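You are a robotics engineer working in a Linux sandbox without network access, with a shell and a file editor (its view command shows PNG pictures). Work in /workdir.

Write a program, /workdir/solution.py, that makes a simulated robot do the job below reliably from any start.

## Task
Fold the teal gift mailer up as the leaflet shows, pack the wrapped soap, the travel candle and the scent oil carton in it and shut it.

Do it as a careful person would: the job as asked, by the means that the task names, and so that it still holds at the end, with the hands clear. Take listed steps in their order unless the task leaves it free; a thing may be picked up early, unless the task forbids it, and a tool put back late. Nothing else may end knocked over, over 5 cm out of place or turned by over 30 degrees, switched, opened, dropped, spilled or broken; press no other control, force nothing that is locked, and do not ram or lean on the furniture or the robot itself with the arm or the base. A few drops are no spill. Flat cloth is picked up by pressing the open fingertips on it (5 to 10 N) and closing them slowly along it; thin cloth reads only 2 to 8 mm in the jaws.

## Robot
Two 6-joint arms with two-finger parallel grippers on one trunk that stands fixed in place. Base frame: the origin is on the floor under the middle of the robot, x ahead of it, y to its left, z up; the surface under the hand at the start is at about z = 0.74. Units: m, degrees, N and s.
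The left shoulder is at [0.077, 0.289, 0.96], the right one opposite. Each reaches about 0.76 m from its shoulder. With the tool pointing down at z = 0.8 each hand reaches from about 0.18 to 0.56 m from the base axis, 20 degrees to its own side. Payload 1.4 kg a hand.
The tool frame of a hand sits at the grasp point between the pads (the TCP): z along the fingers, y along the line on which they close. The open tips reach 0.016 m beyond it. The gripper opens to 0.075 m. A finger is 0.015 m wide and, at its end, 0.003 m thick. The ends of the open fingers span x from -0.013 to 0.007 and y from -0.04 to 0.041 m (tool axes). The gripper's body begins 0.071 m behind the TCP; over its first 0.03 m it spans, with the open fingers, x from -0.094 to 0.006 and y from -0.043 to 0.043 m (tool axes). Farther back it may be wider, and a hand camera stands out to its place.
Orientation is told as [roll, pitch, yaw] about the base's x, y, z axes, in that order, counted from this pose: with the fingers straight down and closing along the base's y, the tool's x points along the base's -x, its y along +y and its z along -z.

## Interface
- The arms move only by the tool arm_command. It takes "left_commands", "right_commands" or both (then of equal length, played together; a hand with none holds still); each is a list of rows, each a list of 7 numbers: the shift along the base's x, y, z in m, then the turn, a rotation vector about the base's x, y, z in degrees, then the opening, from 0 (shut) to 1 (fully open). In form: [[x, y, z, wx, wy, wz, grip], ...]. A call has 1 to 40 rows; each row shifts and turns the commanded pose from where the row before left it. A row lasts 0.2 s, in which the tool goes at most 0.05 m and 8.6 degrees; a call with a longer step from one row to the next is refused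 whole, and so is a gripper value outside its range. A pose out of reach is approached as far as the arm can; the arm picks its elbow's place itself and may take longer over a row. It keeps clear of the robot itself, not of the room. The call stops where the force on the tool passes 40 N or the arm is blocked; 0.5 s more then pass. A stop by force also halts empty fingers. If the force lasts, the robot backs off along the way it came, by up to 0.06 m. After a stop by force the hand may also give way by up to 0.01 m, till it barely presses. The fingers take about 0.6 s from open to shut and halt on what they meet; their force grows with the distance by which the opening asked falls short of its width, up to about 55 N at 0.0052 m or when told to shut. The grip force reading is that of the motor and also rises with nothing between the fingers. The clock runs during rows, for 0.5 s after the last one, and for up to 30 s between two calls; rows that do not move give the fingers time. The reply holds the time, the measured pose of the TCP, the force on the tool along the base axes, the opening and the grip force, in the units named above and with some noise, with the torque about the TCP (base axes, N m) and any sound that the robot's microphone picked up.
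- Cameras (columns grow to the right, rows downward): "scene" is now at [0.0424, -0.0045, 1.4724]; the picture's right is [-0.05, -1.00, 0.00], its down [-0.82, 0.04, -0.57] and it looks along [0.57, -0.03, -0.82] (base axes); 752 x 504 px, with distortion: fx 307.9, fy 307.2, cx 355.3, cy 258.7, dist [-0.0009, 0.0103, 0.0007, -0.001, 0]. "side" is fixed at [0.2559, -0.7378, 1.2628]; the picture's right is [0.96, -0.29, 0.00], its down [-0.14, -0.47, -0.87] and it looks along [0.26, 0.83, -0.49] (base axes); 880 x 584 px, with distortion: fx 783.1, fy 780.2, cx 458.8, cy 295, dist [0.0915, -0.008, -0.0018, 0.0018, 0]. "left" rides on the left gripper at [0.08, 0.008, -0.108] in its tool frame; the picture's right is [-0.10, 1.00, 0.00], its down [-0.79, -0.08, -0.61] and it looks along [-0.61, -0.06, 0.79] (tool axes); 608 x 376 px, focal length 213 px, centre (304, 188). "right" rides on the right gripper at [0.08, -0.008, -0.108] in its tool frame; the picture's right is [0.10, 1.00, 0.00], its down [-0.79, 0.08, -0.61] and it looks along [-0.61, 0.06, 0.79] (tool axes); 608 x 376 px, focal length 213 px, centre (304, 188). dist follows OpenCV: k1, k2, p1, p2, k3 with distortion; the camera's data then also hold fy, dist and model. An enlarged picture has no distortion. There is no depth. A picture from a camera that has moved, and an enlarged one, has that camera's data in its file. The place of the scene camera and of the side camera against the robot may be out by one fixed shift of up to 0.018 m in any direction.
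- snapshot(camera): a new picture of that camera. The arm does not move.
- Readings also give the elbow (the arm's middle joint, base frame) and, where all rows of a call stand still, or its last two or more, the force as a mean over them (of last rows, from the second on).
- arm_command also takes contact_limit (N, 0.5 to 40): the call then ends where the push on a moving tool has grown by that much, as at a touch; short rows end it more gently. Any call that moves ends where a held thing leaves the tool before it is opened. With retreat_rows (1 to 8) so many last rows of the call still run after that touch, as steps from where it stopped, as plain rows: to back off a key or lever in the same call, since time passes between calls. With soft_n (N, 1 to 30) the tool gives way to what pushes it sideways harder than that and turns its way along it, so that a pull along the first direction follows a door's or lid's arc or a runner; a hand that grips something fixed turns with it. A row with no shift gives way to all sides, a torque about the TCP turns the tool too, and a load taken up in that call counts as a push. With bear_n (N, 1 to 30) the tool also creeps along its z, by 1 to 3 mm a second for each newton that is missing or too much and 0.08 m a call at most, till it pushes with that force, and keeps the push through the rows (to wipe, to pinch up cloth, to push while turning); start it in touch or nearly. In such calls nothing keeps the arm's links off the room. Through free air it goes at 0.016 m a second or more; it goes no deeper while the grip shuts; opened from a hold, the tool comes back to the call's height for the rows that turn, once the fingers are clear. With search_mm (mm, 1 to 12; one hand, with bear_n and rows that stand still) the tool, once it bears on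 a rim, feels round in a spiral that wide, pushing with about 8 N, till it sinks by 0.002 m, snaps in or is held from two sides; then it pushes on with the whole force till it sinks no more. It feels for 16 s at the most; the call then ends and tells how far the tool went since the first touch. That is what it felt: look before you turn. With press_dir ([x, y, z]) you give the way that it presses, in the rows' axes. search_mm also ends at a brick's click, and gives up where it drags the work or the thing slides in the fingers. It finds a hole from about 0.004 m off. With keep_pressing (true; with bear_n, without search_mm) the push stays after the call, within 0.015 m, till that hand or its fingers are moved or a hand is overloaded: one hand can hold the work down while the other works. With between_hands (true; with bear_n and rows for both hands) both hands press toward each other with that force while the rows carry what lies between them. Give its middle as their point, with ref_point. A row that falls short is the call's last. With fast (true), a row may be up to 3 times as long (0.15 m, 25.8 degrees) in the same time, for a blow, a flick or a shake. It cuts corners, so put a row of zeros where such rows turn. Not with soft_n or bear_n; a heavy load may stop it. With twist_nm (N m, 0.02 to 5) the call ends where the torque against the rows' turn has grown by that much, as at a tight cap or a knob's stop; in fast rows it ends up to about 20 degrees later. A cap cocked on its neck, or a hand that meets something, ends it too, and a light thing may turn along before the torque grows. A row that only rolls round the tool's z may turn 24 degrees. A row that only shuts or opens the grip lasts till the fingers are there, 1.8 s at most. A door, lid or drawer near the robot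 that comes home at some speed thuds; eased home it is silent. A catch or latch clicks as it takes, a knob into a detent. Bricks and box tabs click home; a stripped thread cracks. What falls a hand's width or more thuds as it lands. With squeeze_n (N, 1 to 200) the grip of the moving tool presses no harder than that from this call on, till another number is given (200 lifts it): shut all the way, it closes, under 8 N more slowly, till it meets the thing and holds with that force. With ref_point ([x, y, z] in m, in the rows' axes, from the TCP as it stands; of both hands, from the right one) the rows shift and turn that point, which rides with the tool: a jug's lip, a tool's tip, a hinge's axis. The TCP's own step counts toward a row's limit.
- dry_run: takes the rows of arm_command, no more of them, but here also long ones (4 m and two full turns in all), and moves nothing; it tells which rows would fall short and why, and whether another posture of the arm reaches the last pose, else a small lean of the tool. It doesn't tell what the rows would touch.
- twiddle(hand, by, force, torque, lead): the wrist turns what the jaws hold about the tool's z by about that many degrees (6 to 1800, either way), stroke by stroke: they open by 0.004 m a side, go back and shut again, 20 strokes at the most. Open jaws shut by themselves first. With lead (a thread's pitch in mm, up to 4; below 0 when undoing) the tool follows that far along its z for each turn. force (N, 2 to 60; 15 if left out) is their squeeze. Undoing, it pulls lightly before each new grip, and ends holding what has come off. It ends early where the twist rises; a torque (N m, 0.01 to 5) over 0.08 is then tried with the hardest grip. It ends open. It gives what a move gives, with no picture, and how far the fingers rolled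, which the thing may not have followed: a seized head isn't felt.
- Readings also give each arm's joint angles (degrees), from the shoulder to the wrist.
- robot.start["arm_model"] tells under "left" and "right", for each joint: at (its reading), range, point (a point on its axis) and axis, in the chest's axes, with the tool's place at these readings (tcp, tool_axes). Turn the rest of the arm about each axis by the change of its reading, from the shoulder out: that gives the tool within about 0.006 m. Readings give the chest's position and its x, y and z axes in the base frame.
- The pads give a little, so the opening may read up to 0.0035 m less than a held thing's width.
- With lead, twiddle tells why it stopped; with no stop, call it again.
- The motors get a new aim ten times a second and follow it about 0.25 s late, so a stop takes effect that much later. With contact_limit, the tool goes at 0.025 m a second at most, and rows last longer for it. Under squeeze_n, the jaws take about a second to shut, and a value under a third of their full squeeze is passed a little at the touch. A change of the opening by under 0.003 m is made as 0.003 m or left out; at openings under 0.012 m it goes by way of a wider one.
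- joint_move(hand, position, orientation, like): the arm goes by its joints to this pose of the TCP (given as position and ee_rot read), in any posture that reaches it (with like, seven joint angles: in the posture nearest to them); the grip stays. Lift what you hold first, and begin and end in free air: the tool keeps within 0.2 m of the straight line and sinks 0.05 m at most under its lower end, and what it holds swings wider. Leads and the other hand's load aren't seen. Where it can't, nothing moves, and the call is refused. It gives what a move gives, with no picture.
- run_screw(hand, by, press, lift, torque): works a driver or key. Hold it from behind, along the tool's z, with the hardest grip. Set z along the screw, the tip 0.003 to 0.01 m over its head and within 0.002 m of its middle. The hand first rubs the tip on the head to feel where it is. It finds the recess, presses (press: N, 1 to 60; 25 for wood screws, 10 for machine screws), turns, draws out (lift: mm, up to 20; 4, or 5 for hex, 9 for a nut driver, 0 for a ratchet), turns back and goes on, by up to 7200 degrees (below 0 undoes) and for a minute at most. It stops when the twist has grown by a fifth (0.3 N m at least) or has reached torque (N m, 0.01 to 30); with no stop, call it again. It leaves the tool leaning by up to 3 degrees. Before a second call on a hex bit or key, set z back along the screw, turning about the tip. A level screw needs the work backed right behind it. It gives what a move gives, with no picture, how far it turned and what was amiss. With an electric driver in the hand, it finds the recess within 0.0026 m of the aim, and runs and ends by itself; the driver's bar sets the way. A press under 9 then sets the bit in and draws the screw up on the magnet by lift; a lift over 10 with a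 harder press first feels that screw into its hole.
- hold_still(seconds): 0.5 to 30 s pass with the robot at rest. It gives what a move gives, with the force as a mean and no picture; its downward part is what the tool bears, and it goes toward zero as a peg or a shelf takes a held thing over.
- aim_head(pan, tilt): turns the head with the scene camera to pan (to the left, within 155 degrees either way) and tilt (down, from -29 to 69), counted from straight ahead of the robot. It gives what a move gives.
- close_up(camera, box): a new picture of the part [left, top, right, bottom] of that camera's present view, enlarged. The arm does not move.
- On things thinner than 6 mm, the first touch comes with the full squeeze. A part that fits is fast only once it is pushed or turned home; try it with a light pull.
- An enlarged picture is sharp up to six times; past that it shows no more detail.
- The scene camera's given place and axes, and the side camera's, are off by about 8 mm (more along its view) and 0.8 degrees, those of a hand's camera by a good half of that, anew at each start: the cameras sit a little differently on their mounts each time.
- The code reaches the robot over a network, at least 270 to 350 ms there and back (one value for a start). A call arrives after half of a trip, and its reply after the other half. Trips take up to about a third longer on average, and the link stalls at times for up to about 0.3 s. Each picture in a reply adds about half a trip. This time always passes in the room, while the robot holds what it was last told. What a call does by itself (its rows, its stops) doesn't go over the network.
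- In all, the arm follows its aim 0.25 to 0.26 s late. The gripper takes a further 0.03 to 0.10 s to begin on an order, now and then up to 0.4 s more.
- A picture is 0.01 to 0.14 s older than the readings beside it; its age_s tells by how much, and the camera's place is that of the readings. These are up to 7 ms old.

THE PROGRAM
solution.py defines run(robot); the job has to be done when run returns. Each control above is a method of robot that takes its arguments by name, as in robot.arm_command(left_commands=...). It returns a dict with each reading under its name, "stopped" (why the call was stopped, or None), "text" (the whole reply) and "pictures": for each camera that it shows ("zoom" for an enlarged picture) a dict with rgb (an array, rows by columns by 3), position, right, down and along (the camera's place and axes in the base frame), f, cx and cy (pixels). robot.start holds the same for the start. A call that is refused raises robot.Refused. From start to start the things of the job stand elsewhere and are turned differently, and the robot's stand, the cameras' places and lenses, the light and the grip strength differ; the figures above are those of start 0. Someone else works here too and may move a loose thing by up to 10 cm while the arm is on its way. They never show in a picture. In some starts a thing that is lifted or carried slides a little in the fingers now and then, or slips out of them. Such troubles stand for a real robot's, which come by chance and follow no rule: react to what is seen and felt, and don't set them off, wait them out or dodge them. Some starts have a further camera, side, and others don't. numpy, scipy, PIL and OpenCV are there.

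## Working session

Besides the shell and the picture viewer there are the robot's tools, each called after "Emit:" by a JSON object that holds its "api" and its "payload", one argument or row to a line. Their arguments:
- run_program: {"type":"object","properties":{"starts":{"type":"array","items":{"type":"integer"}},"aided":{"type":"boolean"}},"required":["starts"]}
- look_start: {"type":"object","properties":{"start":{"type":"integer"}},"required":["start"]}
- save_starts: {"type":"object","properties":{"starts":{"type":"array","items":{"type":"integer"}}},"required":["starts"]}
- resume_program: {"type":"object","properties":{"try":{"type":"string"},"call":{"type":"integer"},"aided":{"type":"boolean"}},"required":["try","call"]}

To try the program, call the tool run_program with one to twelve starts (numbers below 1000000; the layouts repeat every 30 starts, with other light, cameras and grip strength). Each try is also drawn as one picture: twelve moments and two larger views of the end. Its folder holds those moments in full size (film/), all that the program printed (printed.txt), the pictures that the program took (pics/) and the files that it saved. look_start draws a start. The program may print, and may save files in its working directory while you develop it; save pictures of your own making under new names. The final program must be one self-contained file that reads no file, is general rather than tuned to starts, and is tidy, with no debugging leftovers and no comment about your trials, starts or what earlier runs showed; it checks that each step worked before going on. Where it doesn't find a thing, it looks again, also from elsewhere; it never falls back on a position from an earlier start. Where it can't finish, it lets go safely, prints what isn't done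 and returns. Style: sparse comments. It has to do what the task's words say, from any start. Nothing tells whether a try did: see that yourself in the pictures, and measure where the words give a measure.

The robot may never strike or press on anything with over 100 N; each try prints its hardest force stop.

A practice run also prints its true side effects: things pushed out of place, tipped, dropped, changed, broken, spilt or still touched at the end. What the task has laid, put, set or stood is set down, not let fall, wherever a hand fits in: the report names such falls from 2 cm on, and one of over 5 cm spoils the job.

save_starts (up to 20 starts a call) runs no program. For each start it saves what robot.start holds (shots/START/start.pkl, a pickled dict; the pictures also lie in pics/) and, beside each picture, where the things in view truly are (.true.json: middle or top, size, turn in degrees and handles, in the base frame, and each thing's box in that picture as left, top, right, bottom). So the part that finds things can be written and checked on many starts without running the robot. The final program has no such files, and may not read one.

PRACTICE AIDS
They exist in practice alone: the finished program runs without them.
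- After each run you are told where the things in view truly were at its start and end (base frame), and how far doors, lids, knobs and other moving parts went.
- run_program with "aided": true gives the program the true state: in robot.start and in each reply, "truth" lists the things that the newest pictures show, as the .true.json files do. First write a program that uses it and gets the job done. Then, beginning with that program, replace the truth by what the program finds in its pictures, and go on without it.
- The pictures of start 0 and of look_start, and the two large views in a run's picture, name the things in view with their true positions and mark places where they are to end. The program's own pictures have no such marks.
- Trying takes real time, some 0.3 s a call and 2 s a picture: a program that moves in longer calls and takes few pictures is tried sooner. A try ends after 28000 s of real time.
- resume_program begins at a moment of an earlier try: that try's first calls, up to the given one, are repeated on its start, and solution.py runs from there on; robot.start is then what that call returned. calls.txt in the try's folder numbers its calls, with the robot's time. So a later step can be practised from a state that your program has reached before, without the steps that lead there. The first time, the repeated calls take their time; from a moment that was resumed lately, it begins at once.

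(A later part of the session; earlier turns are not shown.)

Emit:
{"api": "run_program", "payload": {
  "starts": [253,255,257,258,259,260,263,264,265,270,272,277],
  "aided": false
}}

```text
start 253: the program ran to its end; ended at 1089 s after 472 calls; force stops 1, the hardest at 40 N; side effects: none; picture: runs/106_start253/film.png
truly, at the start (base frame, m): teal gift mailer middle [0.455, 0.121, 0.741], turned -61.0 degrees; wrapped soap middle [0.646, -0.224, 0.759], turned 114.0 degrees; teal gift mailer inside top [0.459, 0.123, 0.743], turned -61.0 degrees; travel candle middle [0.56, -0.252, 0.761], turned 111.0 degrees; scent oil carton middle [0.483, -0.288, 0.761], turned 106.0 degrees; teal gift mailer left front ear middle [0.33, 0.182, 0.741], turned to -0.0 degrees (shut 90.0, open 0.0); teal gift mailer front wall middle [0.384, 0.082, 0.741], turned to 0.0 degrees (shut 90.0, open 0.0); teal gift mailer left outer wall middle [0.397, 0.227, 0.741], turned to -0.0 degrees (shut 90.0, open 0.0); teal gift mailer left wall top middle [0.382, 0.254, 0.741], turned to 0.0 degrees (shut 90.0, open 0.0); teal gift mailer left inner wall middle [0.367, 0.281, 0.741], turned to 0.0 degrees (shut 90.0, open 0.0); teal gift mailer right front ear middle [0.44, -0.017, 0.741], turned to -0.0 degrees (shut 90.0, open 0.0); teal gift mailer left back ear middle [0.471, 0.259, 0.741], turned to 0.0 degrees (shut 90.0, open 0.0); teal gift mailer back wall middle [0.527, 0.161, 0.741], turned to -0.0 degrees (shut 90.0, open 0.0); teal gift mailer right outer wall middle [0.514, 0.015, 0.741], turned to -0.0 degrees (shut 90.0, open 0.0); teal gift mailer right wall top middle [0.529, -0.012, 0.741], turned to 0.0 degrees (shut 90.0, open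 0.0); teal gift mailer right back ear middle [0.581, 0.061, 0.741], turned to 0.0 degrees (shut 90.0, open 0.0)
truly, at the end (base frame, m): teal gift mailer middle [0.415, 0.047, 0.741], turned -91.0 degrees; wrapped soap middle [0.416, 0.002, 0.753], turned 179.0 degrees; teal gift mailer inside top [0.419, 0.047, 0.743], turned -91.0 degrees; travel candle middle [0.431, 0.058, 0.755], turned 104.0 degrees; scent oil carton middle [0.416, 0.101, 0.755], turned 179.0 degrees; teal gift mailer left front ear middle [0.386, 0.138, 0.768], turned to 89.5 degrees (shut 90.0, open 0.0); teal gift mailer left wall top middle [0.417, 0.138, 0.797], turned to 89.9 degrees (shut 90.0, open 0.0); teal gift mailer left outer wall middle [0.417, 0.141, 0.769], turned to 89.5 degrees (shut 90.0, open 0.0); gift goods board middle [0.561, -0.256, 0.744], turned 111.0 degrees; teal gift mailer left inner wall middle [0.417, 0.134, 0.77], turned to 89.4 degrees (shut 90.0, open 0.0); teal gift mailer left lid wing middle [0.417, 0.129, 0.774], turned to 90.3 degrees (shut 90.0, open 0.0); teal gift mailer left back ear middle [0.447, 0.137, 0.767], turned to 89.5 degrees (shut 90.0, open 0.0); teal gift mailer right wall top middle [0.412, -0.043, 0.797], turned to 90.4 degrees (shut 90.0, open 0.0); teal gift mailer right front ear middle [0.382, -0.042, 0.768], turned to 89.5 degrees (shut 90.0, open 0.0); teal gift mailer right outer wall middle [0.412, -0.046, 0.769], turned to 89.5 degrees (shut 90.0, open 0.0); teal gift mailer right inner wall middle [0.413, -0.039, 0.769], turned to 88.8 degrees (shut 90.0, open 0.0)
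truly, parts that move: teal gift mailer left front ear turns from 90 (shut) to 0 (open) degrees: -0 at the start, -35.1 to 152.7 on the way, 89.5 at the end; teal gift mailer front wall turns from 90 (shut) to 0 (open) degrees: 0 at the start, 0 to 149.2 on the way, 89.2 at the end; teal gift mailer left outer wall turns from 90 (shut) to 0 (open) degrees: -0 at the start, -0.1 to 90.5 on the way, 89.5 at the end; teal gift mailer left wall top turns from 90 (shut) to 0 (open) degrees: 0 at the start, 0 to 98.3 on the way, 89.9 at the end; teal gift mailer left inner wall turns from 90 (shut) to 0 (open) degrees: 0 at the start, 0 to 108.3 on the way, 89.4 at the end; teal gift mailer right front ear turns from 90 (shut) to 0 (open) degrees: -0 at the start, -35.1 to 169 on the way, 89.5 at the end; teal gift mailer left back ear turns from 90 (shut) to 0 (open) degrees: 0 at the start, -25.9 to 172 on the way, 89.5 at the end; teal gift mailer back wall turns from 90 (shut) to 0 (open) degrees: -0 at the start, -0 to 148.5 on the way, 91.3 at the end
The mailer is folded, packed and shut.

start 255: the program ran to its end; ended at 1189 s after 505 calls; force stops 0; side effects: none; picture: runs/106_start255/film.png
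truly, at the start (base frame, m): teal gift mailer middle [0.451, 0.075, 0.741], turned -51.0 degrees; wrapped soap middle [0.499, -0.248, 0.759], turned -85.0 degrees; teal gift mailer inside top [0.454, 0.078, 0.743], turned -51.0 degrees; travel candle middle [0.589, -0.248, 0.761], turned -88.0 degrees; scent oil carton middle [0.673, -0.238, 0.761], turned -93.0 degrees; teal gift mailer left front ear middle [0.317, 0.113, 0.741], turned to -0.0 degrees (shut 90.0, open 0.0); teal gift mailer front wall middle [0.388, 0.024, 0.741], turned to 0.0 degrees (shut 90.0, open 0.0); teal gift mailer left outer wall middle [0.374, 0.169, 0.741], turned to -0.0 degrees (shut 90.0, open 0.0); teal gift mailer left wall top middle [0.355, 0.193, 0.741], turned to 0.0 degrees (shut 90.0, open 0.0); teal gift mailer left inner wall middle [0.336, 0.216, 0.741], turned to 0.0 degrees (shut 90.0, open 0.0); teal gift mailer left back ear middle [0.441, 0.214, 0.741], turned to 0.0 degrees (shut 90.0, open 0.0); teal gift mailer back wall middle [0.514, 0.127, 0.741], turned to -0.0 degrees (shut 90.0, open 0.0); teal gift mailer right front ear middle [0.461, -0.063, 0.741], turned to -0.0 degrees (shut 90.0, open 0.0); teal gift mailer right outer wall middle [0.527, -0.018, 0.741], turned to -0.0 degrees (shut 90.0, open 0.0); teal gift mailer left lid wing middle [0.512, 0.257, 0.741], turned to 0.0 degrees (shut 90.0, open 0.0); teal gift mailer right wall top middle [0.547, -0.042, 0.741], turned to 0.0 degrees (shut 90.0, open 0.0)
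truly, at the end (base frame, m): teal gift mailer middle [0.427, 0.093, 0.741], turned -86.0 degrees; wrapped soap middle [0.43, 0.057, 0.753], turned 5.0 degrees; teal gift mailer inside top [0.431, 0.093, 0.743], turned -86.0 degrees; travel candle middle [0.44, 0.111, 0.755], turned -87.0 degrees; scent oil carton middle [0.424, 0.153, 0.755], turned -175.0 degrees; teal gift mailer left front ear middle [0.39, 0.181, 0.768], turned to 89.5 degrees (shut 90.0, open 0.0); teal gift mailer left wall top middle [0.421, 0.183, 0.796], turned to 93.3 degrees (shut 90.0, open 0.0); teal gift mailer left outer wall middle [0.421, 0.186, 0.769], turned to 89.5 degrees (shut 90.0, open 0.0); teal gift mailer left inner wall middle [0.421, 0.179, 0.769], turned to 85.9 degrees (shut 90.0, open 0.0); teal gift mailer left lid wing middle [0.422, 0.175, 0.774], turned to 90.2 degrees (shut 90.0, open 0.0); teal gift mailer left back ear middle [0.451, 0.185, 0.767], turned to 89.5 degrees (shut 90.0, open 0.0); gift goods board middle [0.587, -0.244, 0.744], turned -88.0 degrees; teal gift mailer front wall middle [0.372, 0.09, 0.769], turned to 89.1 degrees (shut 90.0, open 0.0); teal gift mailer tuck flap middle [0.375, 0.09, 0.768], turned to 88.4 degrees (shut 90.0, open 0.0); teal gift mailer lid middle [0.427, 0.093, 0.794], turned to 91.2 degrees (shut 90.0, open 0.0)
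truly, parts that move: teal gift mailer left front ear turns from 90 (shut) to 0 (open) degrees: -0 at the start, -30.8 to 152.1 on the way, 89.5 at the end; teal gift mailer front wall turns from 90 (shut) to 0 (open) degrees: 0 at the start, 0 to 148.2 on the way, 89.1 at the end; teal gift mailer left outer wall turns from 90 (shut) to 0 (open) degrees: -0 at the start, -0.1 to 90.5 on the way, 89.5 at the end; teal gift mailer left wall top turns from 90 (shut) to 0 (open) degrees: 0 at the start, 0 to 98.2 on the way, 93.3 at the end; teal gift mailer left inner wall turns from 90 (shut) to 0 (open) degrees: 0 at the start, 0 to 106.1 on the way, 85.9 at the end; teal gift mailer left back ear turns from 90 (shut) to 0 (open) degrees: 0 at the start, -24.9 to 171.9 on the way, 89.5 at the end; teal gift mailer back wall turns from 90 (shut) to 0 (open) degrees: -0 at the start, -0.1 to 148.1 on the way, 91.4 at the end; teal gift mailer right front ear turns from 90 (shut) to 0 (open) degrees: -0 at the start, -30.8 to 167.4 on the way, 89.5 at the end
The mailer is folded, packed and shut.

start 257: the program ran to its end; ended at 1120 s after 470 calls; force stops 0; side effects: none; picture: runs/106_start257/film.png
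truly, at the start (base frame, m): teal gift mailer middle [0.478, 0.293, 0.741], turned -77.0 degrees; wrapped soap middle [0.421, -0.127, 0.759], turned -79.0 degrees; teal gift mailer inside top [0.482, 0.294, 0.743], turned -77.0 degrees; travel candle middle [0.51, -0.118, 0.761], turned -82.0 degrees; scent oil carton middle [0.594, -0.1, 0.761], turned -87.0 degrees; teal gift mailer front wall middle [0.399, 0.274, 0.741], turned to 0.0 degrees (shut 90.0, open 0.0); teal gift mailer right front ear middle [0.427, 0.164, 0.741], turned to -0.0 degrees (shut 90.0, open 0.0); teal gift mailer left front ear middle [0.374, 0.385, 0.741], turned to -0.0 degrees (shut 90.0, open 0.0); teal gift mailer right outer wall middle [0.507, 0.175, 0.741], turned to -0.0 degrees (shut 90.0, open 0.0); teal gift mailer right wall top middle [0.514, 0.145, 0.741], turned to 0.0 degrees (shut 90.0, open 0.0); teal gift mailer right inner wall middle [0.521, 0.116, 0.741], turned to 0.0 degrees (shut 90.0, open 0.0); teal gift mailer left outer wall middle [0.45, 0.411, 0.741], turned to -0.0 degrees (shut 90.0, open 0.0); teal gift mailer left wall top middle [0.443, 0.441, 0.741], turned to 0.0 degrees (shut 90.0, open 0.0); teal gift mailer back wall middle [0.558, 0.312, 0.741], turned to -0.0 degrees (shut 90.0, open 0.0); teal gift mailer right back ear middle [0.583, 0.201, 0.741], turned to 0.0 degrees (shut 90.0, open 0.0); teal gift mailer left inner wall middle [0.436, 0.47, 0.741], turned to 0.0 degrees (shut 90.0, open 0.0)
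truly, at the end (base frame, m): teal gift mailer middle [0.41, 0.103, 0.741], turned -90.0 degrees; wrapped soap middle [0.412, 0.06, 0.753], turned -179.0 degrees; teal gift mailer inside top [0.414, 0.103, 0.743], turned -90.0 degrees; travel candle middle [0.425, 0.116, 0.755], turned -103.0 degrees; scent oil carton middle [0.41, 0.16, 0.755], turned -178.0 degrees; teal gift mailer left front ear middle [0.38, 0.194, 0.768], turned to 89.5 degrees (shut 90.0, open 0.0); teal gift mailer left wall top middle [0.41, 0.194, 0.796], turned to 93.0 degrees (shut 90.0, open 0.0); teal gift mailer left outer wall middle [0.41, 0.197, 0.769], turned to 89.5 degrees (shut 90.0, open 0.0); teal gift mailer left inner wall middle [0.41, 0.19, 0.769], turned to 86.2 degrees (shut 90.0, open 0.0); teal gift mailer left lid wing middle [0.411, 0.185, 0.774], turned to 91.3 degrees (shut 90.0, open 0.0); teal gift mailer left back ear middle [0.44, 0.193, 0.767], turned to 89.5 degrees (shut 90.0, open 0.0); teal gift mailer front wall middle [0.356, 0.104, 0.769], turned to 89.2 degrees (shut 90.0, open 0.0); teal gift mailer tuck flap middle [0.359, 0.103, 0.768], turned to 88.2 degrees (shut 90.0, open 0.0); teal gift mailer lid middle [0.411, 0.103, 0.794], turned to 91.3 degrees (shut 90.0, open 0.0); teal gift mailer back wall middle [0.464, 0.103, 0.769], turned to 91.2 degrees (shut 90.0, open 0.0)
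truly, parts that move: teal gift mailer front wall turns from 90 (shut) to 0 (open) degrees: 0 at the start, 0 to 149.5 on the way, 89.2 at the end; teal gift mailer right front ear turns from 90 (shut) to 0 (open) degrees: -0 at the start, -35.4 to 167.4 on the way, 89.5 at the end; teal gift mailer left front ear turns from 90 (shut) to 0 (open) degrees: -0 at the start, -35.4 to 151.7 on the way, 89.5 at the end; teal gift mailer right outer wall turns from 90 (shut) to 0 (open) degrees: -0 at the start, -0.1 to 90.8 on the way, 89.5 at the end; teal gift mailer right wall top turns from 90 (shut) to 0 (open) degrees: 0 at the start, 0 to 94.6 on the way, 92.7 at the end; teal gift mailer right inner wall turns from 90 (shut) to 0 (open) degrees: 0 at the start, 0 to 110.2 on the way, 86.5 at the end; teal gift mailer left outer wall turns from 90 (shut) to 0 (open) degrees: -0 at the start, -0.1 to 90.5 on the way, 89.5 at the end; teal gift mailer left wall top turns from 90 (shut) to 0 (open) degrees: 0 at the start, 0 to 98.9 on the way, 93 at the end
The mailer is folded, packed and shut.

start 258: the program ran to its end; ended at 1070 s after 471 calls; force stops 0; side effects: none; picture: runs/106_start258/film.png
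truly, at the start (base frame, m): teal gift mailer middle [0.465, 0.105, 0.741], turned -91.0 degrees; wrapped soap middle [0.487, -0.183, 0.759], turned -82.0 degrees; teal gift mailer inside top [0.469, 0.105, 0.743], turned -91.0 degrees; travel candle middle [0.577, -0.18, 0.761], turned -85.0 degrees; scent oil carton middle [0.661, -0.167, 0.761], turned -90.0 degrees; teal gift mailer front wall middle [0.384, 0.106, 0.741], turned to 0.0 degrees (shut 90.0, open 0.0); teal gift mailer left front ear middle [0.386, 0.219, 0.741], turned to -0.0 degrees (shut 90.0, open 0.0); teal gift mailer right front ear middle [0.383, -0.008, 0.741], turned to -0.0 degrees (shut 90.0, open 0.0); teal gift mailer left outer wall middle [0.466, 0.226, 0.741], turned to -0.0 degrees (shut 90.0, open 0.0); teal gift mailer left wall top middle [0.467, 0.257, 0.741], turned to 0.0 degrees (shut 90.0, open 0.0); teal gift mailer right outer wall middle [0.463, -0.016, 0.741], turned to -0.0 degrees (shut 90.0, open 0.0); teal gift mailer left inner wall middle [0.467, 0.287, 0.741], turned to 0.0 degrees (shut 90.0, open 0.0); teal gift mailer right wall top middle [0.463, -0.047, 0.741], turned to 0.0 degrees (shut 90.0, open 0.0); teal gift mailer back wall middle [0.546, 0.104, 0.741], turned to -0.0 degrees (shut 90.0, open 0.0); teal gift mailer left back ear middle [0.547, 0.217, 0.741], turned to 0.0 degrees (shut 90.0, open 0.0); teal gift mailer right inner wall middle [0.462, -0.077, 0.741], turned to 0.0 degrees (shut 90.0, open 0.0)
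truly, at the end (base frame, m): teal gift mailer middle [0.423, 0.051, 0.741], turned -89.0 degrees; wrapped soap middle [0.423, 0.006, 0.753], turned -179.0 degrees; teal gift mailer inside top [0.427, 0.051, 0.743], turned -89.0 degrees; travel candle middle [0.441, 0.062, 0.755], turned -98.0 degrees; scent oil carton middle [0.424, 0.106, 0.755], turned -178.0 degrees; teal gift mailer left front ear middle [0.391, 0.14, 0.768], turned to 89.5 degrees (shut 90.0, open 0.0); teal gift mailer left wall top middle [0.422, 0.141, 0.797], turned to 89.8 degrees (shut 90.0, open 0.0); teal gift mailer left outer wall middle [0.422, 0.144, 0.769], turned to 89.5 degrees (shut 90.0, open 0.0); teal gift mailer left inner wall middle [0.422, 0.137, 0.77], turned to 89.4 degrees (shut 90.0, open 0.0); teal gift mailer left lid wing middle [0.422, 0.132, 0.774], turned to 90.4 degrees (shut 90.0, open 0.0); teal gift mailer left back ear middle [0.451, 0.141, 0.767], turned to 89.5 degrees (shut 90.0, open 0.0); teal gift mailer right front ear middle [0.394, -0.04, 0.768], turned to 89.5 degrees (shut 90.0, open 0.0)
truly, parts that move: teal gift mailer front wall turns from 90 (shut) to 0 (open) degrees: 0 at the start, 0 to 149.9 on the way, 89.2 at the end; teal gift mailer left front ear turns from 90 (shut) to 0 (open) degrees: -0 at the start, -37.1 to 152.4 on the way, 89.5 at the end; teal gift mailer right front ear turns from 90 (shut) to 0 (open) degrees: -0 at the start, -37.1 to 167.9 on the way, 89.5 at the end; teal gift mailer left outer wall turns from 90 (shut) to 0 (open) degrees: -0 at the start, -0.1 to 90.5 on the way, 89.5 at the end; teal gift mailer left wall top turns from 90 (shut) to 0 (open) degrees: 0 at the start, -0.4 to 98.3 on the way,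 89.8 at the end; teal gift mailer right outer wall turns from 90 (shut) to 0 (open) degrees: -0 at the start, -0.1 to 90.5 on the way, 89.5 at the end; teal gift mailer left inner wall turns from 90 (shut) to 0 (open) degrees: 0 at the start, 0 to 108.9 on the way, 89.4 at the end; teal gift mailer right wall top turns from 90 (shut) to 0 (open) degrees: 0 at the start, 0 to 94.7 on the way, 93.4 at the end
The mailer is folded, packed and shut.

start 259: the program ran to its end; ended at 758 s after 298 calls; force stops 1, the hardest at 40 N; side effects: none; picture: runs/106_start259/film.png
truly, at the start (base frame, m): teal gift mailer middle [0.44, 0.225, 0.741], turned -78.0 degrees; wrapped soap middle [0.534, -0.101, 0.759], turned 95.0 degrees; teal gift mailer inside top [0.443, 0.226, 0.743], turned -78.0 degrees; travel candle middle [0.444, -0.1, 0.761], turned 92.0 degrees; scent oil carton middle [0.359, -0.109, 0.761], turned 87.0 degrees; teal gift mailer front wall middle [0.36, 0.207, 0.741], turned to 0.0 degrees (shut 90.0, open 0.0); gift goods board middle [0.444, -0.104, 0.744], turned 92.0 degrees; teal gift mailer left front ear middle [0.337, 0.318, 0.741], turned to -0.0 degrees (shut 90.0, open 0.0); teal gift mailer right front ear middle [0.386, 0.097, 0.741], turned to -0.0 degrees (shut 90.0, open 0.0); teal gift mailer left outer wall middle [0.413, 0.343, 0.741], turned to -0.0 degrees (shut 90.0, open 0.0); teal gift mailer left wall top middle [0.407, 0.373, 0.741], turned to 0.0 degrees (shut 90.0, open 0.0); teal gift mailer right outer wall middle [0.466, 0.107, 0.741], turned to -0.0 degrees (shut 90.0, open 0.0); teal gift mailer right inner wall middle [0.479, 0.047, 0.741], turned to 0.0 degrees (shut 90.0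, open 0.0); teal gift mailer back wall middle [0.519, 0.243, 0.741], turned to -0.0 degrees (shut 90.0, open 0.0); teal gift mailer left inner wall middle [0.4, 0.403, 0.741], turned to 0.0 degrees (shut 90.0, open 0.0); teal gift mailer right wall top middle [0.472, 0.077, 0.741], turned to 0.0 degrees (shut 90.0, open 0.0)
truly, at the end (base frame, m): teal gift mailer middle [0.403, 0.189, 0.741], turned -76.0 degrees; wrapped soap middle [0.534, -0.101, 0.759], turned 95.0 degrees; teal gift mailer inside top [0.407, 0.19, 0.743], turned -76.0 degrees; travel candle middle [0.444, -0.099, 0.761], turned 92.0 degrees; scent oil carton middle [0.359, -0.109, 0.761], turned 87.0 degrees; teal gift mailer left inner wall middle [0.361, 0.366, 0.749], turned to 13.7 degrees (shut 90.0, open 0.0); teal gift mailer left lid wing middle [0.416, 0.297, 0.846], turned to 10.9 degrees (shut 90.0, open 0.0); teal gift mailer left front ear middle [0.309, 0.283, 0.763], turned to -11.9 degrees (shut 90.0, open 0.0); teal gift mailer left wall top middle [0.368, 0.337, 0.742], turned to 0.4 degrees (shut 90.0, open 0.0); teal gift mailer left outer wall middle [0.375, 0.307, 0.742], turned to 0.2 degrees (shut 90.0, open 0.0); teal gift mailer left back ear middle [0.435, 0.313, 0.767], turned to -11.1 degrees (shut 90.0, open 0.0); teal gift mailer tuck flap middle [0.422, 0.194, 0.919], turned to 1.5 degrees (shut 90.0, open 0.0); teal gift mailer lid middle [0.444, 0.199, 0.847], turned to 19.7 degrees (shut 90.0, open 0.0); teal gift mailer front wall middle [0.339, 0.174, 0.766], turned to 64.6 degrees (shut 90.0, open 0.0); teal gift mailer back wall middle [0.457, 0.202, 0.769], turned to 87.0 degrees (shut 90.0, open 0.0); teal gift mailer right front ear middle [0.382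, 0.09, 0.775], turned to 87.2 degrees (shut 90.0, open 0.0)
truly, parts that move: teal gift mailer front wall turns from 90 (shut) to 0 (open) degrees: 0 at the start, 0 to 149.4 on the way, 64.6 at the end; teal gift mailer left front ear turns from 90 (shut) to 0 (open) degrees: -0 at the start, -34.6 to -0 on the way, -11.9 at the end; teal gift mailer right front ear turns from 90 (shut) to 0 (open) degrees: -0 at the start, -34.6 to 168.9 on the way, 87.2 at the end; teal gift mailer left outer wall turns from 90 (shut) to 0 (open) degrees: -0 at the start, -0.1 to 2.9 on the way, 0.2 at the end; teal gift mailer left wall top turns from 90 (shut) to 0 (open) degrees: 0 at the start, 0 to 2.7 on the way, 0.4 at the end; teal gift mailer right outer wall turns from 90 (shut) to 0 (open) degrees: -0 at the start, -0.1 to 90.5 on the way, 45.1 at the end; teal gift mailer right inner wall turns from 90 (shut) to 0 (open) degrees: 0 at the start, 0 to 134.6 on the way, 77 at the end; teal gift mailer back wall turns from 90 (shut) to 0 (open) degrees: -0 at the start, -0.1 to 148.2 on the way, 87 at the end
Not done: the mailer is not folded, not packed, not shut (the back wall does not come up).

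start 260: the program ran to its end; ended at 1065 s after 457 calls; force stops 0; side effects: none; picture: runs/106_start260/film.png
truly, at the start (base frame, m): teal gift mailer middle [0.504, 0.196, 0.741], turned -102.0 degrees; wrapped soap middle [0.586, -0.151, 0.759], turned 107.0 degrees; teal gift mailer inside top [0.508, 0.195, 0.743], turned -102.0 degrees; travel candle middle [0.498, -0.168, 0.761], turned 104.0 degrees; scent oil carton middle [0.417, -0.195, 0.761], turned 99.0 degrees; teal gift mailer front wall middle [0.425, 0.213, 0.741], turned to 0.0 degrees (shut 90.0, open 0.0); teal gift mailer right front ear middle [0.403, 0.101, 0.741], turned to -0.0 degrees (shut 90.0, open 0.0); teal gift mailer left front ear middle [0.449, 0.324, 0.741], turned to -0.0 degrees (shut 90.0, open 0.0); teal gift mailer right outer wall middle [0.48, 0.078, 0.741], turned to -0.0 degrees (shut 90.0, open 0.0); teal gift mailer right wall top middle [0.474, 0.047, 0.741], turned to 0.0 degrees (shut 90.0, open 0.0); teal gift mailer right inner wall middle [0.468, 0.018, 0.741], turned to 0.0 degrees (shut 90.0, open 0.0); teal gift mailer left outer wall middle [0.529, 0.315, 0.741], turned to -0.0 degrees (shut 90.0, open 0.0); teal gift mailer back wall middle [0.584, 0.18, 0.741], turned to -0.0 degrees (shut 90.0, open 0.0); teal gift mailer right back ear middle [0.56, 0.069, 0.741], turned to 0.0 degrees (shut 90.0, open 0.0); teal gift mailer left wall top middle [0.535, 0.345, 0.741], turned to 0.0 degrees (shut 90.0, open 0.0); teal gift mailer left inner wall middle [0.541, 0.375, 0.741], turned to 0.0 degrees (shut 90.0, open 0.0)
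truly, at the end (base frame, m): teal gift mailer middle [0.422, 0.044, 0.741], turned -90.0 degrees; wrapped soap middle [0.426, -0.001, 0.753], turned -177.0 degrees; teal gift mailer inside top [0.426, 0.044, 0.743], turned -90.0 degrees; travel candle middle [0.44, 0.056, 0.755], turned 88.0 degrees; scent oil carton middle [0.423, 0.096, 0.755], turned 4.0 degrees; teal gift mailer left front ear middle [0.391, 0.134, 0.768], turned to 89.5 degrees (shut 90.0, open 0.0); teal gift mailer left wall top middle [0.421, 0.134, 0.796], turned to 93.2 degrees (shut 90.0, open 0.0); teal gift mailer left outer wall middle [0.421, 0.138, 0.769], turned to 89.5 degrees (shut 90.0, open 0.0); teal gift mailer left inner wall middle [0.421, 0.131, 0.769], turned to 86.1 degrees (shut 90.0, open 0.0); teal gift mailer left lid wing middle [0.422, 0.126, 0.774], turned to 90.7 degrees (shut 90.0, open 0.0); gift goods board middle [0.499, -0.172, 0.744], turned 104.0 degrees; teal gift mailer left back ear middle [0.451, 0.135, 0.767], turned to 89.5 degrees (shut 90.0, open 0.0); teal gift mailer right front ear middle [0.392, -0.046, 0.768], turned to 89.5 degrees (shut 90.0, open 0.0); teal gift mailer right wall top middle [0.423, -0.046, 0.797], turned to 87.6 degrees (shut 90.0, open 0.0); teal gift mailer right outer wall middle [0.423, -0.049, 0.769], turned to 89.5 degrees (shut 90.0, open 0.0)
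truly, parts that move: teal gift mailer front wall turns from 90 (shut) to 0 (open) degrees: 0 at the start, 0 to 149.4 on the way, 89.2 at the end; teal gift mailer right front ear turns from 90 (shut) to 0 (open) degrees: -0 at the start, -35.3 to 166.4 on the way, 89.5 at the end; teal gift mailer left front ear turns from 90 (shut) to 0 (open) degrees: -0 at the start, -35.3 to 152.4 on the way, 89.5 at the end; teal gift mailer right outer wall turns from 90 (shut) to 0 (open) degrees: -0 at the start, -0.1 to 90.5 on the way, 89.5 at the end; teal gift mailer right wall top turns from 90 (shut) to 0 (open) degrees: 0 at the start, 0 to 92.2 on the way, 87.6 at the end; teal gift mailer right inner wall turns from 90 (shut) to 0 (open) degrees: 0 at the start, -0.1 to 110.4 on the way, 91.6 at the end; teal gift mailer left outer wall turns from 90 (shut) to 0 (open) degrees: -0 at the start, -0.1 to 90.5 on the way, 89.5 at the end; teal gift mailer back wall turns from 90 (shut) to 0 (open) degrees: -0 at the start, -0.1 to 148.5 on the way, 91.2 at the end
The mailer is folded, packed and shut.

start 263: the program ran to its end; ended at 1143 s after 479 calls; force stops 0; side effects: none; picture: runs/106_start263/film.png
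truly, at the start (base frame, m): teal gift mailer middle [0.307, 0.221, 0.741], turned -122.0 degrees; wrapped soap middle [0.464, -0.151, 0.759], turned 97.0 degrees; teal gift mailer inside top [0.31, 0.219, 0.743], turned -122.0 degrees; travel candle middle [0.374, -0.152, 0.761], turned 94.0 degrees; scent oil carton middle [0.29, -0.165, 0.761], turned 89.0 degrees; teal gift mailer back wall middle [0.377, 0.178, 0.741], turned to -0.0 degrees (shut 90.0, open 0.0); teal gift mailer left back ear middle [0.435, 0.276, 0.741], turned to 0.0 degrees (shut 90.0, open 0.0); teal gift mailer front wall middle [0.238, 0.263, 0.741], turned to 0.0 degrees (shut 90.0, open 0.0); teal gift mailer right back ear middle [0.316, 0.082, 0.741], turned to 0.0 degrees (shut 90.0, open 0.0); teal gift mailer lid middle [0.445, 0.136, 0.741], turned to -0.0 degrees (shut 90.0, open 0.0); teal gift mailer left outer wall middle [0.37, 0.324, 0.741], turned to -0.0 degrees (shut 90.0, open 0.0); teal gift mailer right outer wall middle [0.244, 0.118, 0.741], turned to -0.0 degrees (shut 90.0, open 0.0); teal gift mailer left wall top middle [0.386, 0.35, 0.741], turned to 0.0 degrees (shut 90.0, open 0.0); teal gift mailer right wall top middle [0.228, 0.091, 0.741], turned to 0.0 degrees (shut 90.0, open 0.0); teal gift mailer left lid wing middle [0.499, 0.223, 0.741], turned to 0.0 degrees (shut 90.0, open 0.0); teal gift mailer right lid wing middle [0.392, 0.049, 0.741], turned to 0.0 degrees (shut 90.0, open 0.0)
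truly, at the end (base frame, m): teal gift mailer middle [0.419, 0.05, 0.741], turned -91.0 degrees; wrapped soap middle [0.418, 0.012, 0.753], turned 1.0 degrees; teal gift mailer inside top [0.423, 0.05, 0.743], turned -91.0 degrees; travel candle middle [0.436, 0.065, 0.755], turned 68.0 degrees; scent oil carton middle [0.419, 0.106, 0.755], turned 3.0 degrees; gift goods board middle [0.375, -0.156, 0.744], turned 94.0 degrees; teal gift mailer left front ear middle [0.389, 0.141, 0.768], turned to 89.5 degrees (shut 90.0, open 0.0); teal gift mailer left wall top middle [0.42, 0.14, 0.796], turned to 93.2 degrees (shut 90.0, open 0.0); teal gift mailer left outer wall middle [0.42, 0.144, 0.769], turned to 89.5 degrees (shut 90.0, open 0.0); teal gift mailer left inner wall middle [0.42, 0.137, 0.769], turned to 86.0 degrees (shut 90.0, open 0.0); teal gift mailer left lid wing middle [0.42, 0.131, 0.774], turned to 94.4 degrees (shut 90.0, open 0.0); teal gift mailer left back ear middle [0.449, 0.14, 0.767], turned to 89.5 degrees (shut 90.0, open 0.0); teal gift mailer front wall middle [0.364, 0.051, 0.769], turned to 89.1 degrees (shut 90.0, open 0.0); teal gift mailer tuck flap middle [0.367, 0.051, 0.768], turned to 88.3 degrees (shut 90.0, open 0.0); teal gift mailer right front ear middle [0.387, -0.04, 0.768], turned to 89.5 degrees (shut 90.0, open 0.0); teal gift mailer right wall top middle [0.418, -0.04, 0.796], turned to 92.1 degrees (shut 90.0, open 0.0)
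truly, parts that move: teal gift mailer back wall turns from 90 (shut) to 0 (open) degrees: -0 at the start, -0.1 to 148.8 on the way, 91.3 at the end; teal gift mailer left back ear turns from 90 (shut) to 0 (open) degrees: 0 at the start, -27.1 to 172 on the way, 89.5 at the end; teal gift mailer front wall turns from 90 (shut) to 0 (open) degrees: 0 at the start, 0 to 148.8 on the way, 89.1 at the end; teal gift mailer right back ear turns from 90 (shut) to 0 (open) degrees: 0 at the start, -27.1 to 163.7 on the way, 89.5 at the end; teal gift mailer lid turns from 90 (shut) to 0 (open) degrees: -0 at the start, -35.8 to 91.2 on the way, 91.2 at the end; teal gift mailer left outer wall turns from 90 (shut) to 0 (open) degrees: -0 at the start, -0.1 to 90.5 on the way, 89.5 at the end; teal gift mailer right outer wall turns from 90 (shut) to 0 (open) degrees: -0 at the start, -0.1 to 90.8 on the way, 89.5 at the end; teal gift mailer left wall top turns from 90 (shut) to 0 (open) degrees: 0 at the start, 0 to 98.2 on the way, 93.2 at the end
The mailer is folded, packed and shut.

start 264: the program ran to its end; ended at 1133 s after 480 calls; force stops 1, the hardest at 40 N; side effects: none; picture: runs/106_start264/film.png
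truly, at the start (base frame, m): teal gift mailer middle [0.406, 0.238, 0.741], turned -116.0 degrees; wrapped soap middle [0.376, -0.257, 0.759], turned -26.0 degrees; teal gift mailer inside top [0.41, 0.236, 0.743], turned -116.0 degrees; travel candle middle [0.423, -0.18, 0.761], turned -29.0 degrees; scent oil carton middle [0.458, -0.103, 0.761], turned -34.0 degrees; gift goods board middle [0.42, -0.178, 0.744], turned -29.0 degrees; teal gift mailer front wall middle [0.333, 0.273, 0.741], turned to 0.0 degrees (shut 90.0, open 0.0); teal gift mailer right outer wall middle [0.353, 0.129, 0.741], turned to -0.0 degrees (shut 90.0, open 0.0); teal gift mailer right front ear middle [0.285, 0.171, 0.741], turned to -0.0 degrees (shut 90.0, open 0.0); teal gift mailer right wall top middle [0.34, 0.101, 0.741], turned to 0.0 degrees (shut 90.0, open 0.0); teal gift mailer back wall middle [0.48, 0.202, 0.741], turned to -0.0 degrees (shut 90.0, open 0.0); teal gift mailer right back ear middle [0.429, 0.101, 0.741], turned to 0.0 degrees (shut 90.0, open 0.0); teal gift mailer right inner wall middle [0.327, 0.074, 0.741], turned to 0.0 degrees (shut 90.0, open 0.0); teal gift mailer left outer wall middle [0.459, 0.347, 0.741], turned to -0.0 degrees (shut 90.0, open 0.0); teal gift mailer left front ear middle [0.384, 0.375, 0.741], turned to -0.0 degrees (shut 90.0, open 0.0); teal gift mailer lid middle [0.552, 0.167, 0.741], turned to -0.0 degrees (shut 90.0, open 0.0)
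truly, at the end (base frame, m): teal gift mailer middle [0.422, 0.098, 0.741], turned -87.0 degrees; wrapped soap middle [0.426, 0.052, 0.753], turned 3.0 degrees; teal gift mailer inside top [0.426, 0.099, 0.743], turned -87.0 degrees; travel candle middle [0.438, 0.111, 0.755], turned -45.0 degrees; scent oil carton middle [0.421, 0.152, 0.755], turned 6.0 degrees; teal gift mailer left front ear middle [0.386, 0.187, 0.768], turned to 89.5 degrees (shut 90.0, open 0.0); teal gift mailer left wall top middle [0.417, 0.188, 0.796], turned to 93.3 degrees (shut 90.0, open 0.0); teal gift mailer left outer wall middle [0.417, 0.192, 0.769], turned to 89.5 degrees (shut 90.0, open 0.0); teal gift mailer left inner wall middle [0.417, 0.185, 0.769], turned to 85.9 degrees (shut 90.0, open 0.0); gift goods board middle [0.42, -0.178, 0.744], turned -29.0 degrees; teal gift mailer left lid wing middle [0.418, 0.18, 0.774], turned to 90.1 degrees (shut 90.0, open 0.0); teal gift mailer left back ear middle [0.447, 0.19, 0.767], turned to 89.5 degrees (shut 90.0, open 0.0); teal gift mailer front wall middle [0.368, 0.095, 0.769], turned to 89.1 degrees (shut 90.0, open 0.0); teal gift mailer tuck flap middle [0.371, 0.095, 0.768], turned to 88.4 degrees (shut 90.0, open 0.0); teal gift mailer lid middle [0.422, 0.098, 0.794], turned to 91.2 degrees (shut 90.0, open 0.0)
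truly, parts that move: teal gift mailer front wall turns from 90 (shut) to 0 (open) degrees: 0 at the start, 0 to 149.5 on the way, 89.1 at the end; teal gift mailer right outer wall turns from 90 (shut) to 0 (open) degrees: -0 at the start, -0.1 to 90.5 on the way, 89.5 at the end; teal gift mailer right front ear turns from 90 (shut) to 0 (open) degrees: -0 at the start, -35.5 to 164.8 on the way, 89.5 at the end; teal gift mailer right wall top turns from 90 (shut) to 0 (open) degrees: 0 at the start, -0.2 to 92.9 on the way, 90.7 at the end; teal gift mailer back wall turns from 90 (shut) to 0 (open) degrees: -0 at the start, -0 to 148.1 on the way, 91.3 at the end; teal gift mailer right back ear turns from 90 (shut) to 0 (open) degrees: 0 at the start, -24.7 to 162.6 on the way, 89.5 at the end; teal gift mailer right inner wall turns from 90 (shut) to 0 (open) degrees: 0 at the start, -0.2 to 110.9 on the way, 88.6 at the end; teal gift mailer left outer wall turns from 90 (shut) to 0 (open) degrees: -0 at the start, -0.1 to 90.5 on the way, 89.5 at the end
The mailer is folded, packed and shut.

start 265: the program ran to its end; ended at 1095 s after 476 calls; force stops 1, the hardest at 40 N; side effects: none; picture: runs/106_start265/film.png
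truly, at the start (base frame, m): teal gift mailer middle [0.447, 0.223, 0.741], turned -99.0 degrees; wrapped soap middle [0.528, -0.04, 0.759], turned -153.0 degrees; teal gift mailer inside top [0.451, 0.222, 0.743], turned -99.0 degrees; travel candle middle [0.562, -0.124, 0.761], turned -156.0 degrees; scent oil carton middle [0.603, -0.198, 0.761], turned -161.0 degrees; teal gift mailer front wall middle [0.367, 0.235, 0.741], turned to 0.0 degrees (shut 90.0, open 0.0); teal gift mailer right front ear middle [0.351, 0.123, 0.741], turned to -0.0 degrees (shut 90.0, open 0.0); teal gift mailer left front ear middle [0.385, 0.347, 0.741], turned to -0.0 degrees (shut 90.0, open 0.0); teal gift mailer right outer wall middle [0.429, 0.103, 0.741], turned to -0.0 degrees (shut 90.0, open 0.0); teal gift mailer right wall top middle [0.425, 0.073, 0.741], turned to 0.0 degrees (shut 90.0, open 0.0); teal gift mailer left outer wall middle [0.465, 0.343, 0.741], turned to -0.0 degrees (shut 90.0, open 0.0); teal gift mailer right inner wall middle [0.42, 0.043, 0.741], turned to 0.0 degrees (shut 90.0, open 0.0); teal gift mailer back wall middle [0.528, 0.211, 0.741], turned to -0.0 degrees (shut 90.0, open 0.0); teal gift mailer right back ear middle [0.51, 0.099, 0.741], turned to 0.0 degrees (shut 90.0, open 0.0); teal gift mailer left wall top middle [0.47, 0.373, 0.741], turned to 0.0 degrees (shut 90.0, open 0.0); teal gift mailer left back ear middle [0.543, 0.323, 0.741], turned to 0.0 degrees (shut 90.0, open 0.0)
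truly, at the end (base frame, m): teal gift mailer middle [0.421, 0.126, 0.741], turned -89.0 degrees; wrapped soap middle [0.423, 0.075, 0.753], turned 180.0 degrees; teal gift mailer inside top [0.425, 0.126, 0.743], turned -89.0 degrees; travel candle middle [0.437, 0.137, 0.755], turned -168.0 degrees; scent oil carton middle [0.421, 0.179, 0.755], turned -175.0 degrees; teal gift mailer left front ear middle [0.389, 0.216, 0.768], turned to 89.5 degrees (shut 90.0, open 0.0); teal gift mailer left wall top middle [0.419, 0.216, 0.796], turned to 92.8 degrees (shut 90.0, open 0.0); teal gift mailer left outer wall middle [0.419, 0.22, 0.769], turned to 89.5 degrees (shut 90.0, open 0.0); teal gift mailer left inner wall middle [0.419, 0.212, 0.769], turned to 86.5 degrees (shut 90.0, open 0.0); teal gift mailer left lid wing middle [0.42, 0.208, 0.774], turned to 90.0 degrees (shut 90.0, open 0.0); teal gift mailer left back ear middle [0.449, 0.217, 0.767], turned to 89.5 degrees (shut 90.0, open 0.0); teal gift mailer front wall middle [0.367, 0.125, 0.769], turned to 89.2 degrees (shut 90.0, open 0.0); teal gift mailer tuck flap middle [0.37, 0.125, 0.768], turned to 88.3 degrees (shut 90.0, open 0.0); teal gift mailer lid middle [0.421, 0.126, 0.794], turned to 91.3 degrees (shut 90.0, open 0.0); teal gift mailer back wall middle [0.474, 0.127, 0.769], turned to 91.3 degrees (shut 90.0, open 0.0)
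truly, parts that move: teal gift mailer front wall turns from 90 (shut) to 0 (open) degrees: 0 at the start, 0 to 149.8 on the way, 89.2 at the end; teal gift mailer right front ear turns from 90 (shut) to 0 (open) degrees: -0 at the start, -36.4 to 164.9 on the way, 89.5 at the end; teal gift mailer left front ear turns from 90 (shut) to 0 (open) degrees: -0 at the start, -36.4 to 150.8 on the way, 89.5 at the end; teal gift mailer right outer wall turns from 90 (shut) to 0 (open) degrees: -0 at the start, -0.1 to 90.9 on the way, 89.5 at the end; teal gift mailer right wall top turns from 90 (shut) to 0 (open) degrees: 0 at the start, -0.1 to 93.3 on the way, 90.2 at the end; teal gift mailer left outer wall turns from 90 (shut) to 0 (open) degrees: -0 at the start, -0.2 to 90.5 on the way, 89.5 at the end; teal gift mailer right inner wall turns from 90 (shut) to 0 (open) degrees: 0 at the start, -0.1 to 108 on the way, 89 at the end; teal gift mailer back wall turns from 90 (shut) to 0 (open) degrees: -0 at the start, -0 to 148.6 on the way, 91.3 at the end
The mailer is folded, packed and shut.

start 270: the program ran to its end; ended at 1077 s after 463 calls; force stops 0; side effects: none; picture: runs/106_start270/film.png
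truly, at the start (base frame, m): teal gift mailer middle [0.413, 0.13, 0.741], turned -81.0 degrees; wrapped soap middle [0.474, -0.154, 0.759], turned 101.0 degrees; teal gift mailer inside top [0.417, 0.131, 0.743], turned -81.0 degrees; travel candle middle [0.385, -0.163, 0.761], turned 98.0 degrees; scent oil carton middle [0.302, -0.182, 0.761], turned 93.0 degrees; teal gift mailer front wall middle [0.332, 0.117, 0.741], turned to 0.0 degrees (shut 90.0, open 0.0); gift goods board middle [0.385, -0.167, 0.744], turned 98.0 degrees; teal gift mailer left front ear middle [0.316, 0.23, 0.741], turned to -0.0 degrees (shut 90.0, open 0.0); teal gift mailer right front ear middle [0.351, 0.005, 0.741], turned to -0.0 degrees (shut 90.0, open 0.0); teal gift mailer left outer wall middle [0.394, 0.249, 0.741], turned to -0.0 degrees (shut 90.0, open 0.0); teal gift mailer right inner wall middle [0.441, -0.05, 0.741], turned to 0.0 degrees (shut 90.0, open 0.0); teal gift mailer right outer wall middle [0.431, 0.01, 0.741], turned to -0.0 degrees (shut 90.0, open 0.0); teal gift mailer right wall top middle [0.436, -0.02, 0.741], turned to 0.0 degrees (shut 90.0, open 0.0); teal gift mailer left wall top middle [0.389, 0.28, 0.741], turned to 0.0 degrees (shut 90.0, open 0.0); teal gift mailer back wall middle [0.493, 0.143, 0.741], turned to -0.0 degrees (shut 90.0, open 0.0); teal gift mailer left inner wall middle [0.385, 0.31, 0.741], turned to 0.0 degrees (shut 90.0, open 0.0)
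truly, at the end (base frame, m): teal gift mailer middle [0.423, 0.105, 0.741], turned -85.0 degrees; wrapped soap middle [0.426, 0.063, 0.753], turned 6.0 degrees; teal gift mailer inside top [0.427, 0.105, 0.743], turned -85.0 degrees; travel candle middle [0.439, 0.119, 0.755], turned 81.0 degrees; scent oil carton middle [0.422, 0.161, 0.755], turned 8.0 degrees; teal gift mailer left front ear middle [0.385, 0.192, 0.768], turned to 89.5 degrees (shut 90.0, open 0.0); teal gift mailer left wall top middle [0.416, 0.195, 0.797], turned to 85.4 degrees (shut 90.0, open 0.0); teal gift mailer left outer wall middle [0.416, 0.198, 0.769], turned to 89.5 degrees (shut 90.0, open 0.0); gift goods board middle [0.385, -0.167, 0.744], turned 98.0 degrees; teal gift mailer left inner wall middle [0.416, 0.191, 0.77], turned to 93.8 degrees (shut 90.0, open 0.0); teal gift mailer left lid wing middle [0.417, 0.187, 0.774], turned to 90.5 degrees (shut 90.0, open 0.0); teal gift mailer left back ear middle [0.446, 0.197, 0.767], turned to 89.5 degrees (shut 90.0, open 0.0); teal gift mailer front wall middle [0.369, 0.101, 0.769], turned to 89.1 degrees (shut 90.0, open 0.0); teal gift mailer tuck flap middle [0.372, 0.101, 0.768], turned to 88.3 degrees (shut 90.0, open 0.0); teal gift mailer lid middle [0.424, 0.105, 0.794], turned to 91.2 degrees (shut 90.0, open 0.0)
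truly, parts that move: teal gift mailer front wall turns from 90 (shut) to 0 (open) degrees: 0 at the start, 0 to 148.4 on the way, 89.1 at the end; teal gift mailer left front ear turns from 90 (shut) to 0 (open) degrees: -0 at the start, -31.5 to 152.6 on the way, 89.5 at the end; teal gift mailer right front ear turns from 90 (shut) to 0 (open) degrees: -0 at the start, -31.5 to 169.7 on the way, 89.5 at the end; teal gift mailer left outer wall turns from 90 (shut) to 0 (open) degrees: -0 at the start, -0.1 to 90.5 on the way, 89.5 at the end; teal gift mailer right inner wall turns from 90 (shut) to 0 (open) degrees: 0 at the start, 0 to 109.6 on the way, 86.3 at the end; teal gift mailer right outer wall turns from 90 (shut) to 0 (open) degrees: -0 at the start, -0.1 to 91 on the way, 89.5 at the end; teal gift mailer right wall top turns from 90 (shut) to 0 (open) degrees: 0 at the start, -0.5 to 94.1 on the way, 92.9 at the end; teal gift mailer left wall top turns from 90 (shut) to 0 (open) degrees: 0 at the start, 0 to 98.2 on the way, 85.4 at the end
The mailer is folded, packed and shut.

start 272: the program ran to its end; ended at 1096 s after 477 calls; force stops 0; side effects: none; picture: runs/106_start272/film.png
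truly, at the start (base frame, m): teal gift mailer middle [0.455, 0.201, 0.741], turned -97.0 degrees; wrapped soap middle [0.475, -0.156, 0.759], turned -35.0 degrees; teal gift mailer inside top [0.459, 0.2, 0.743], turned -97.0 degrees; travel candle middle [0.534, -0.087, 0.761], turned -38.0 degrees; scent oil carton middle [0.581, -0.016, 0.761], turned -43.0 degrees; teal gift mailer right front ear middle [0.361, 0.099, 0.741], turned to -0.0 degrees (shut 90.0, open 0.0); teal gift mailer front wall middle [0.374, 0.211, 0.741], turned to 0.0 degrees (shut 90.0, open 0.0); teal gift mailer right outer wall middle [0.439, 0.081, 0.741], turned to -0.0 degrees (shut 90.0, open 0.0); teal gift mailer right wall top middle [0.435, 0.05, 0.741], turned to 0.0 degrees (shut 90.0, open 0.0); teal gift mailer right inner wall middle [0.431, 0.02, 0.741], turned to 0.0 degrees (shut 90.0, open 0.0); teal gift mailer left front ear middle [0.39, 0.324, 0.741], turned to -0.0 degrees (shut 90.0, open 0.0); teal gift mailer right back ear middle [0.52, 0.078, 0.741], turned to 0.0 degrees (shut 90.0, open 0.0); teal gift mailer back wall middle [0.536, 0.19, 0.741], turned to -0.0 degrees (shut 90.0, open 0.0); teal gift mailer left outer wall middle [0.471, 0.321, 0.741], turned to -0.0 degrees (shut 90.0, open 0.0); teal gift mailer left wall top middle [0.475, 0.351, 0.741], turned to 0.0 degrees (shut 90.0, open 0.0); teal gift mailer left back ear middle [0.549, 0.303, 0.741], turned to 0.0 degrees (shut 90.0, open 0.0)
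truly, at the end (base frame, m): teal gift mailer middle [0.417, 0.107, 0.741], turned -90.0 degrees; wrapped soap middle [0.419, 0.061, 0.753], turned 1.0 degrees; teal gift mailer inside top [0.421, 0.107, 0.743], turned -90.0 degrees; travel candle middle [0.435, 0.119, 0.755], turned -61.0 degrees; scent oil carton middle [0.418, 0.16, 0.755], turned 3.0 degrees; teal gift mailer left front ear middle [0.386, 0.197, 0.768], turned to 89.5 degrees (shut 90.0, open 0.0); teal gift mailer left wall top middle [0.417, 0.197, 0.796], turned to 91.4 degrees (shut 90.0, open 0.0); teal gift mailer left outer wall middle [0.417, 0.2, 0.769], turned to 89.5 degrees (shut 90.0, open 0.0); teal gift mailer left inner wall middle [0.417, 0.193, 0.769], turned to 87.8 degrees (shut 90.0, open 0.0); teal gift mailer left lid wing middle [0.417, 0.189, 0.774], turned to 90.3 degrees (shut 90.0, open 0.0); teal gift mailer left back ear middle [0.447, 0.197, 0.767], turned to 89.5 degrees (shut 90.0, open 0.0); teal gift mailer front wall middle [0.363, 0.107, 0.769], turned to 89.1 degrees (shut 90.0, open 0.0); teal gift mailer tuck flap middle [0.366, 0.107, 0.768], turned to 88.4 degrees (shut 90.0, open 0.0); teal gift mailer lid middle [0.417, 0.107, 0.794], turned to 91.2 degrees (shut 90.0, open 0.0); teal gift mailer back wall middle [0.47, 0.107, 0.769], turned to 91.3 degrees (shut 90.0, open 0.0)
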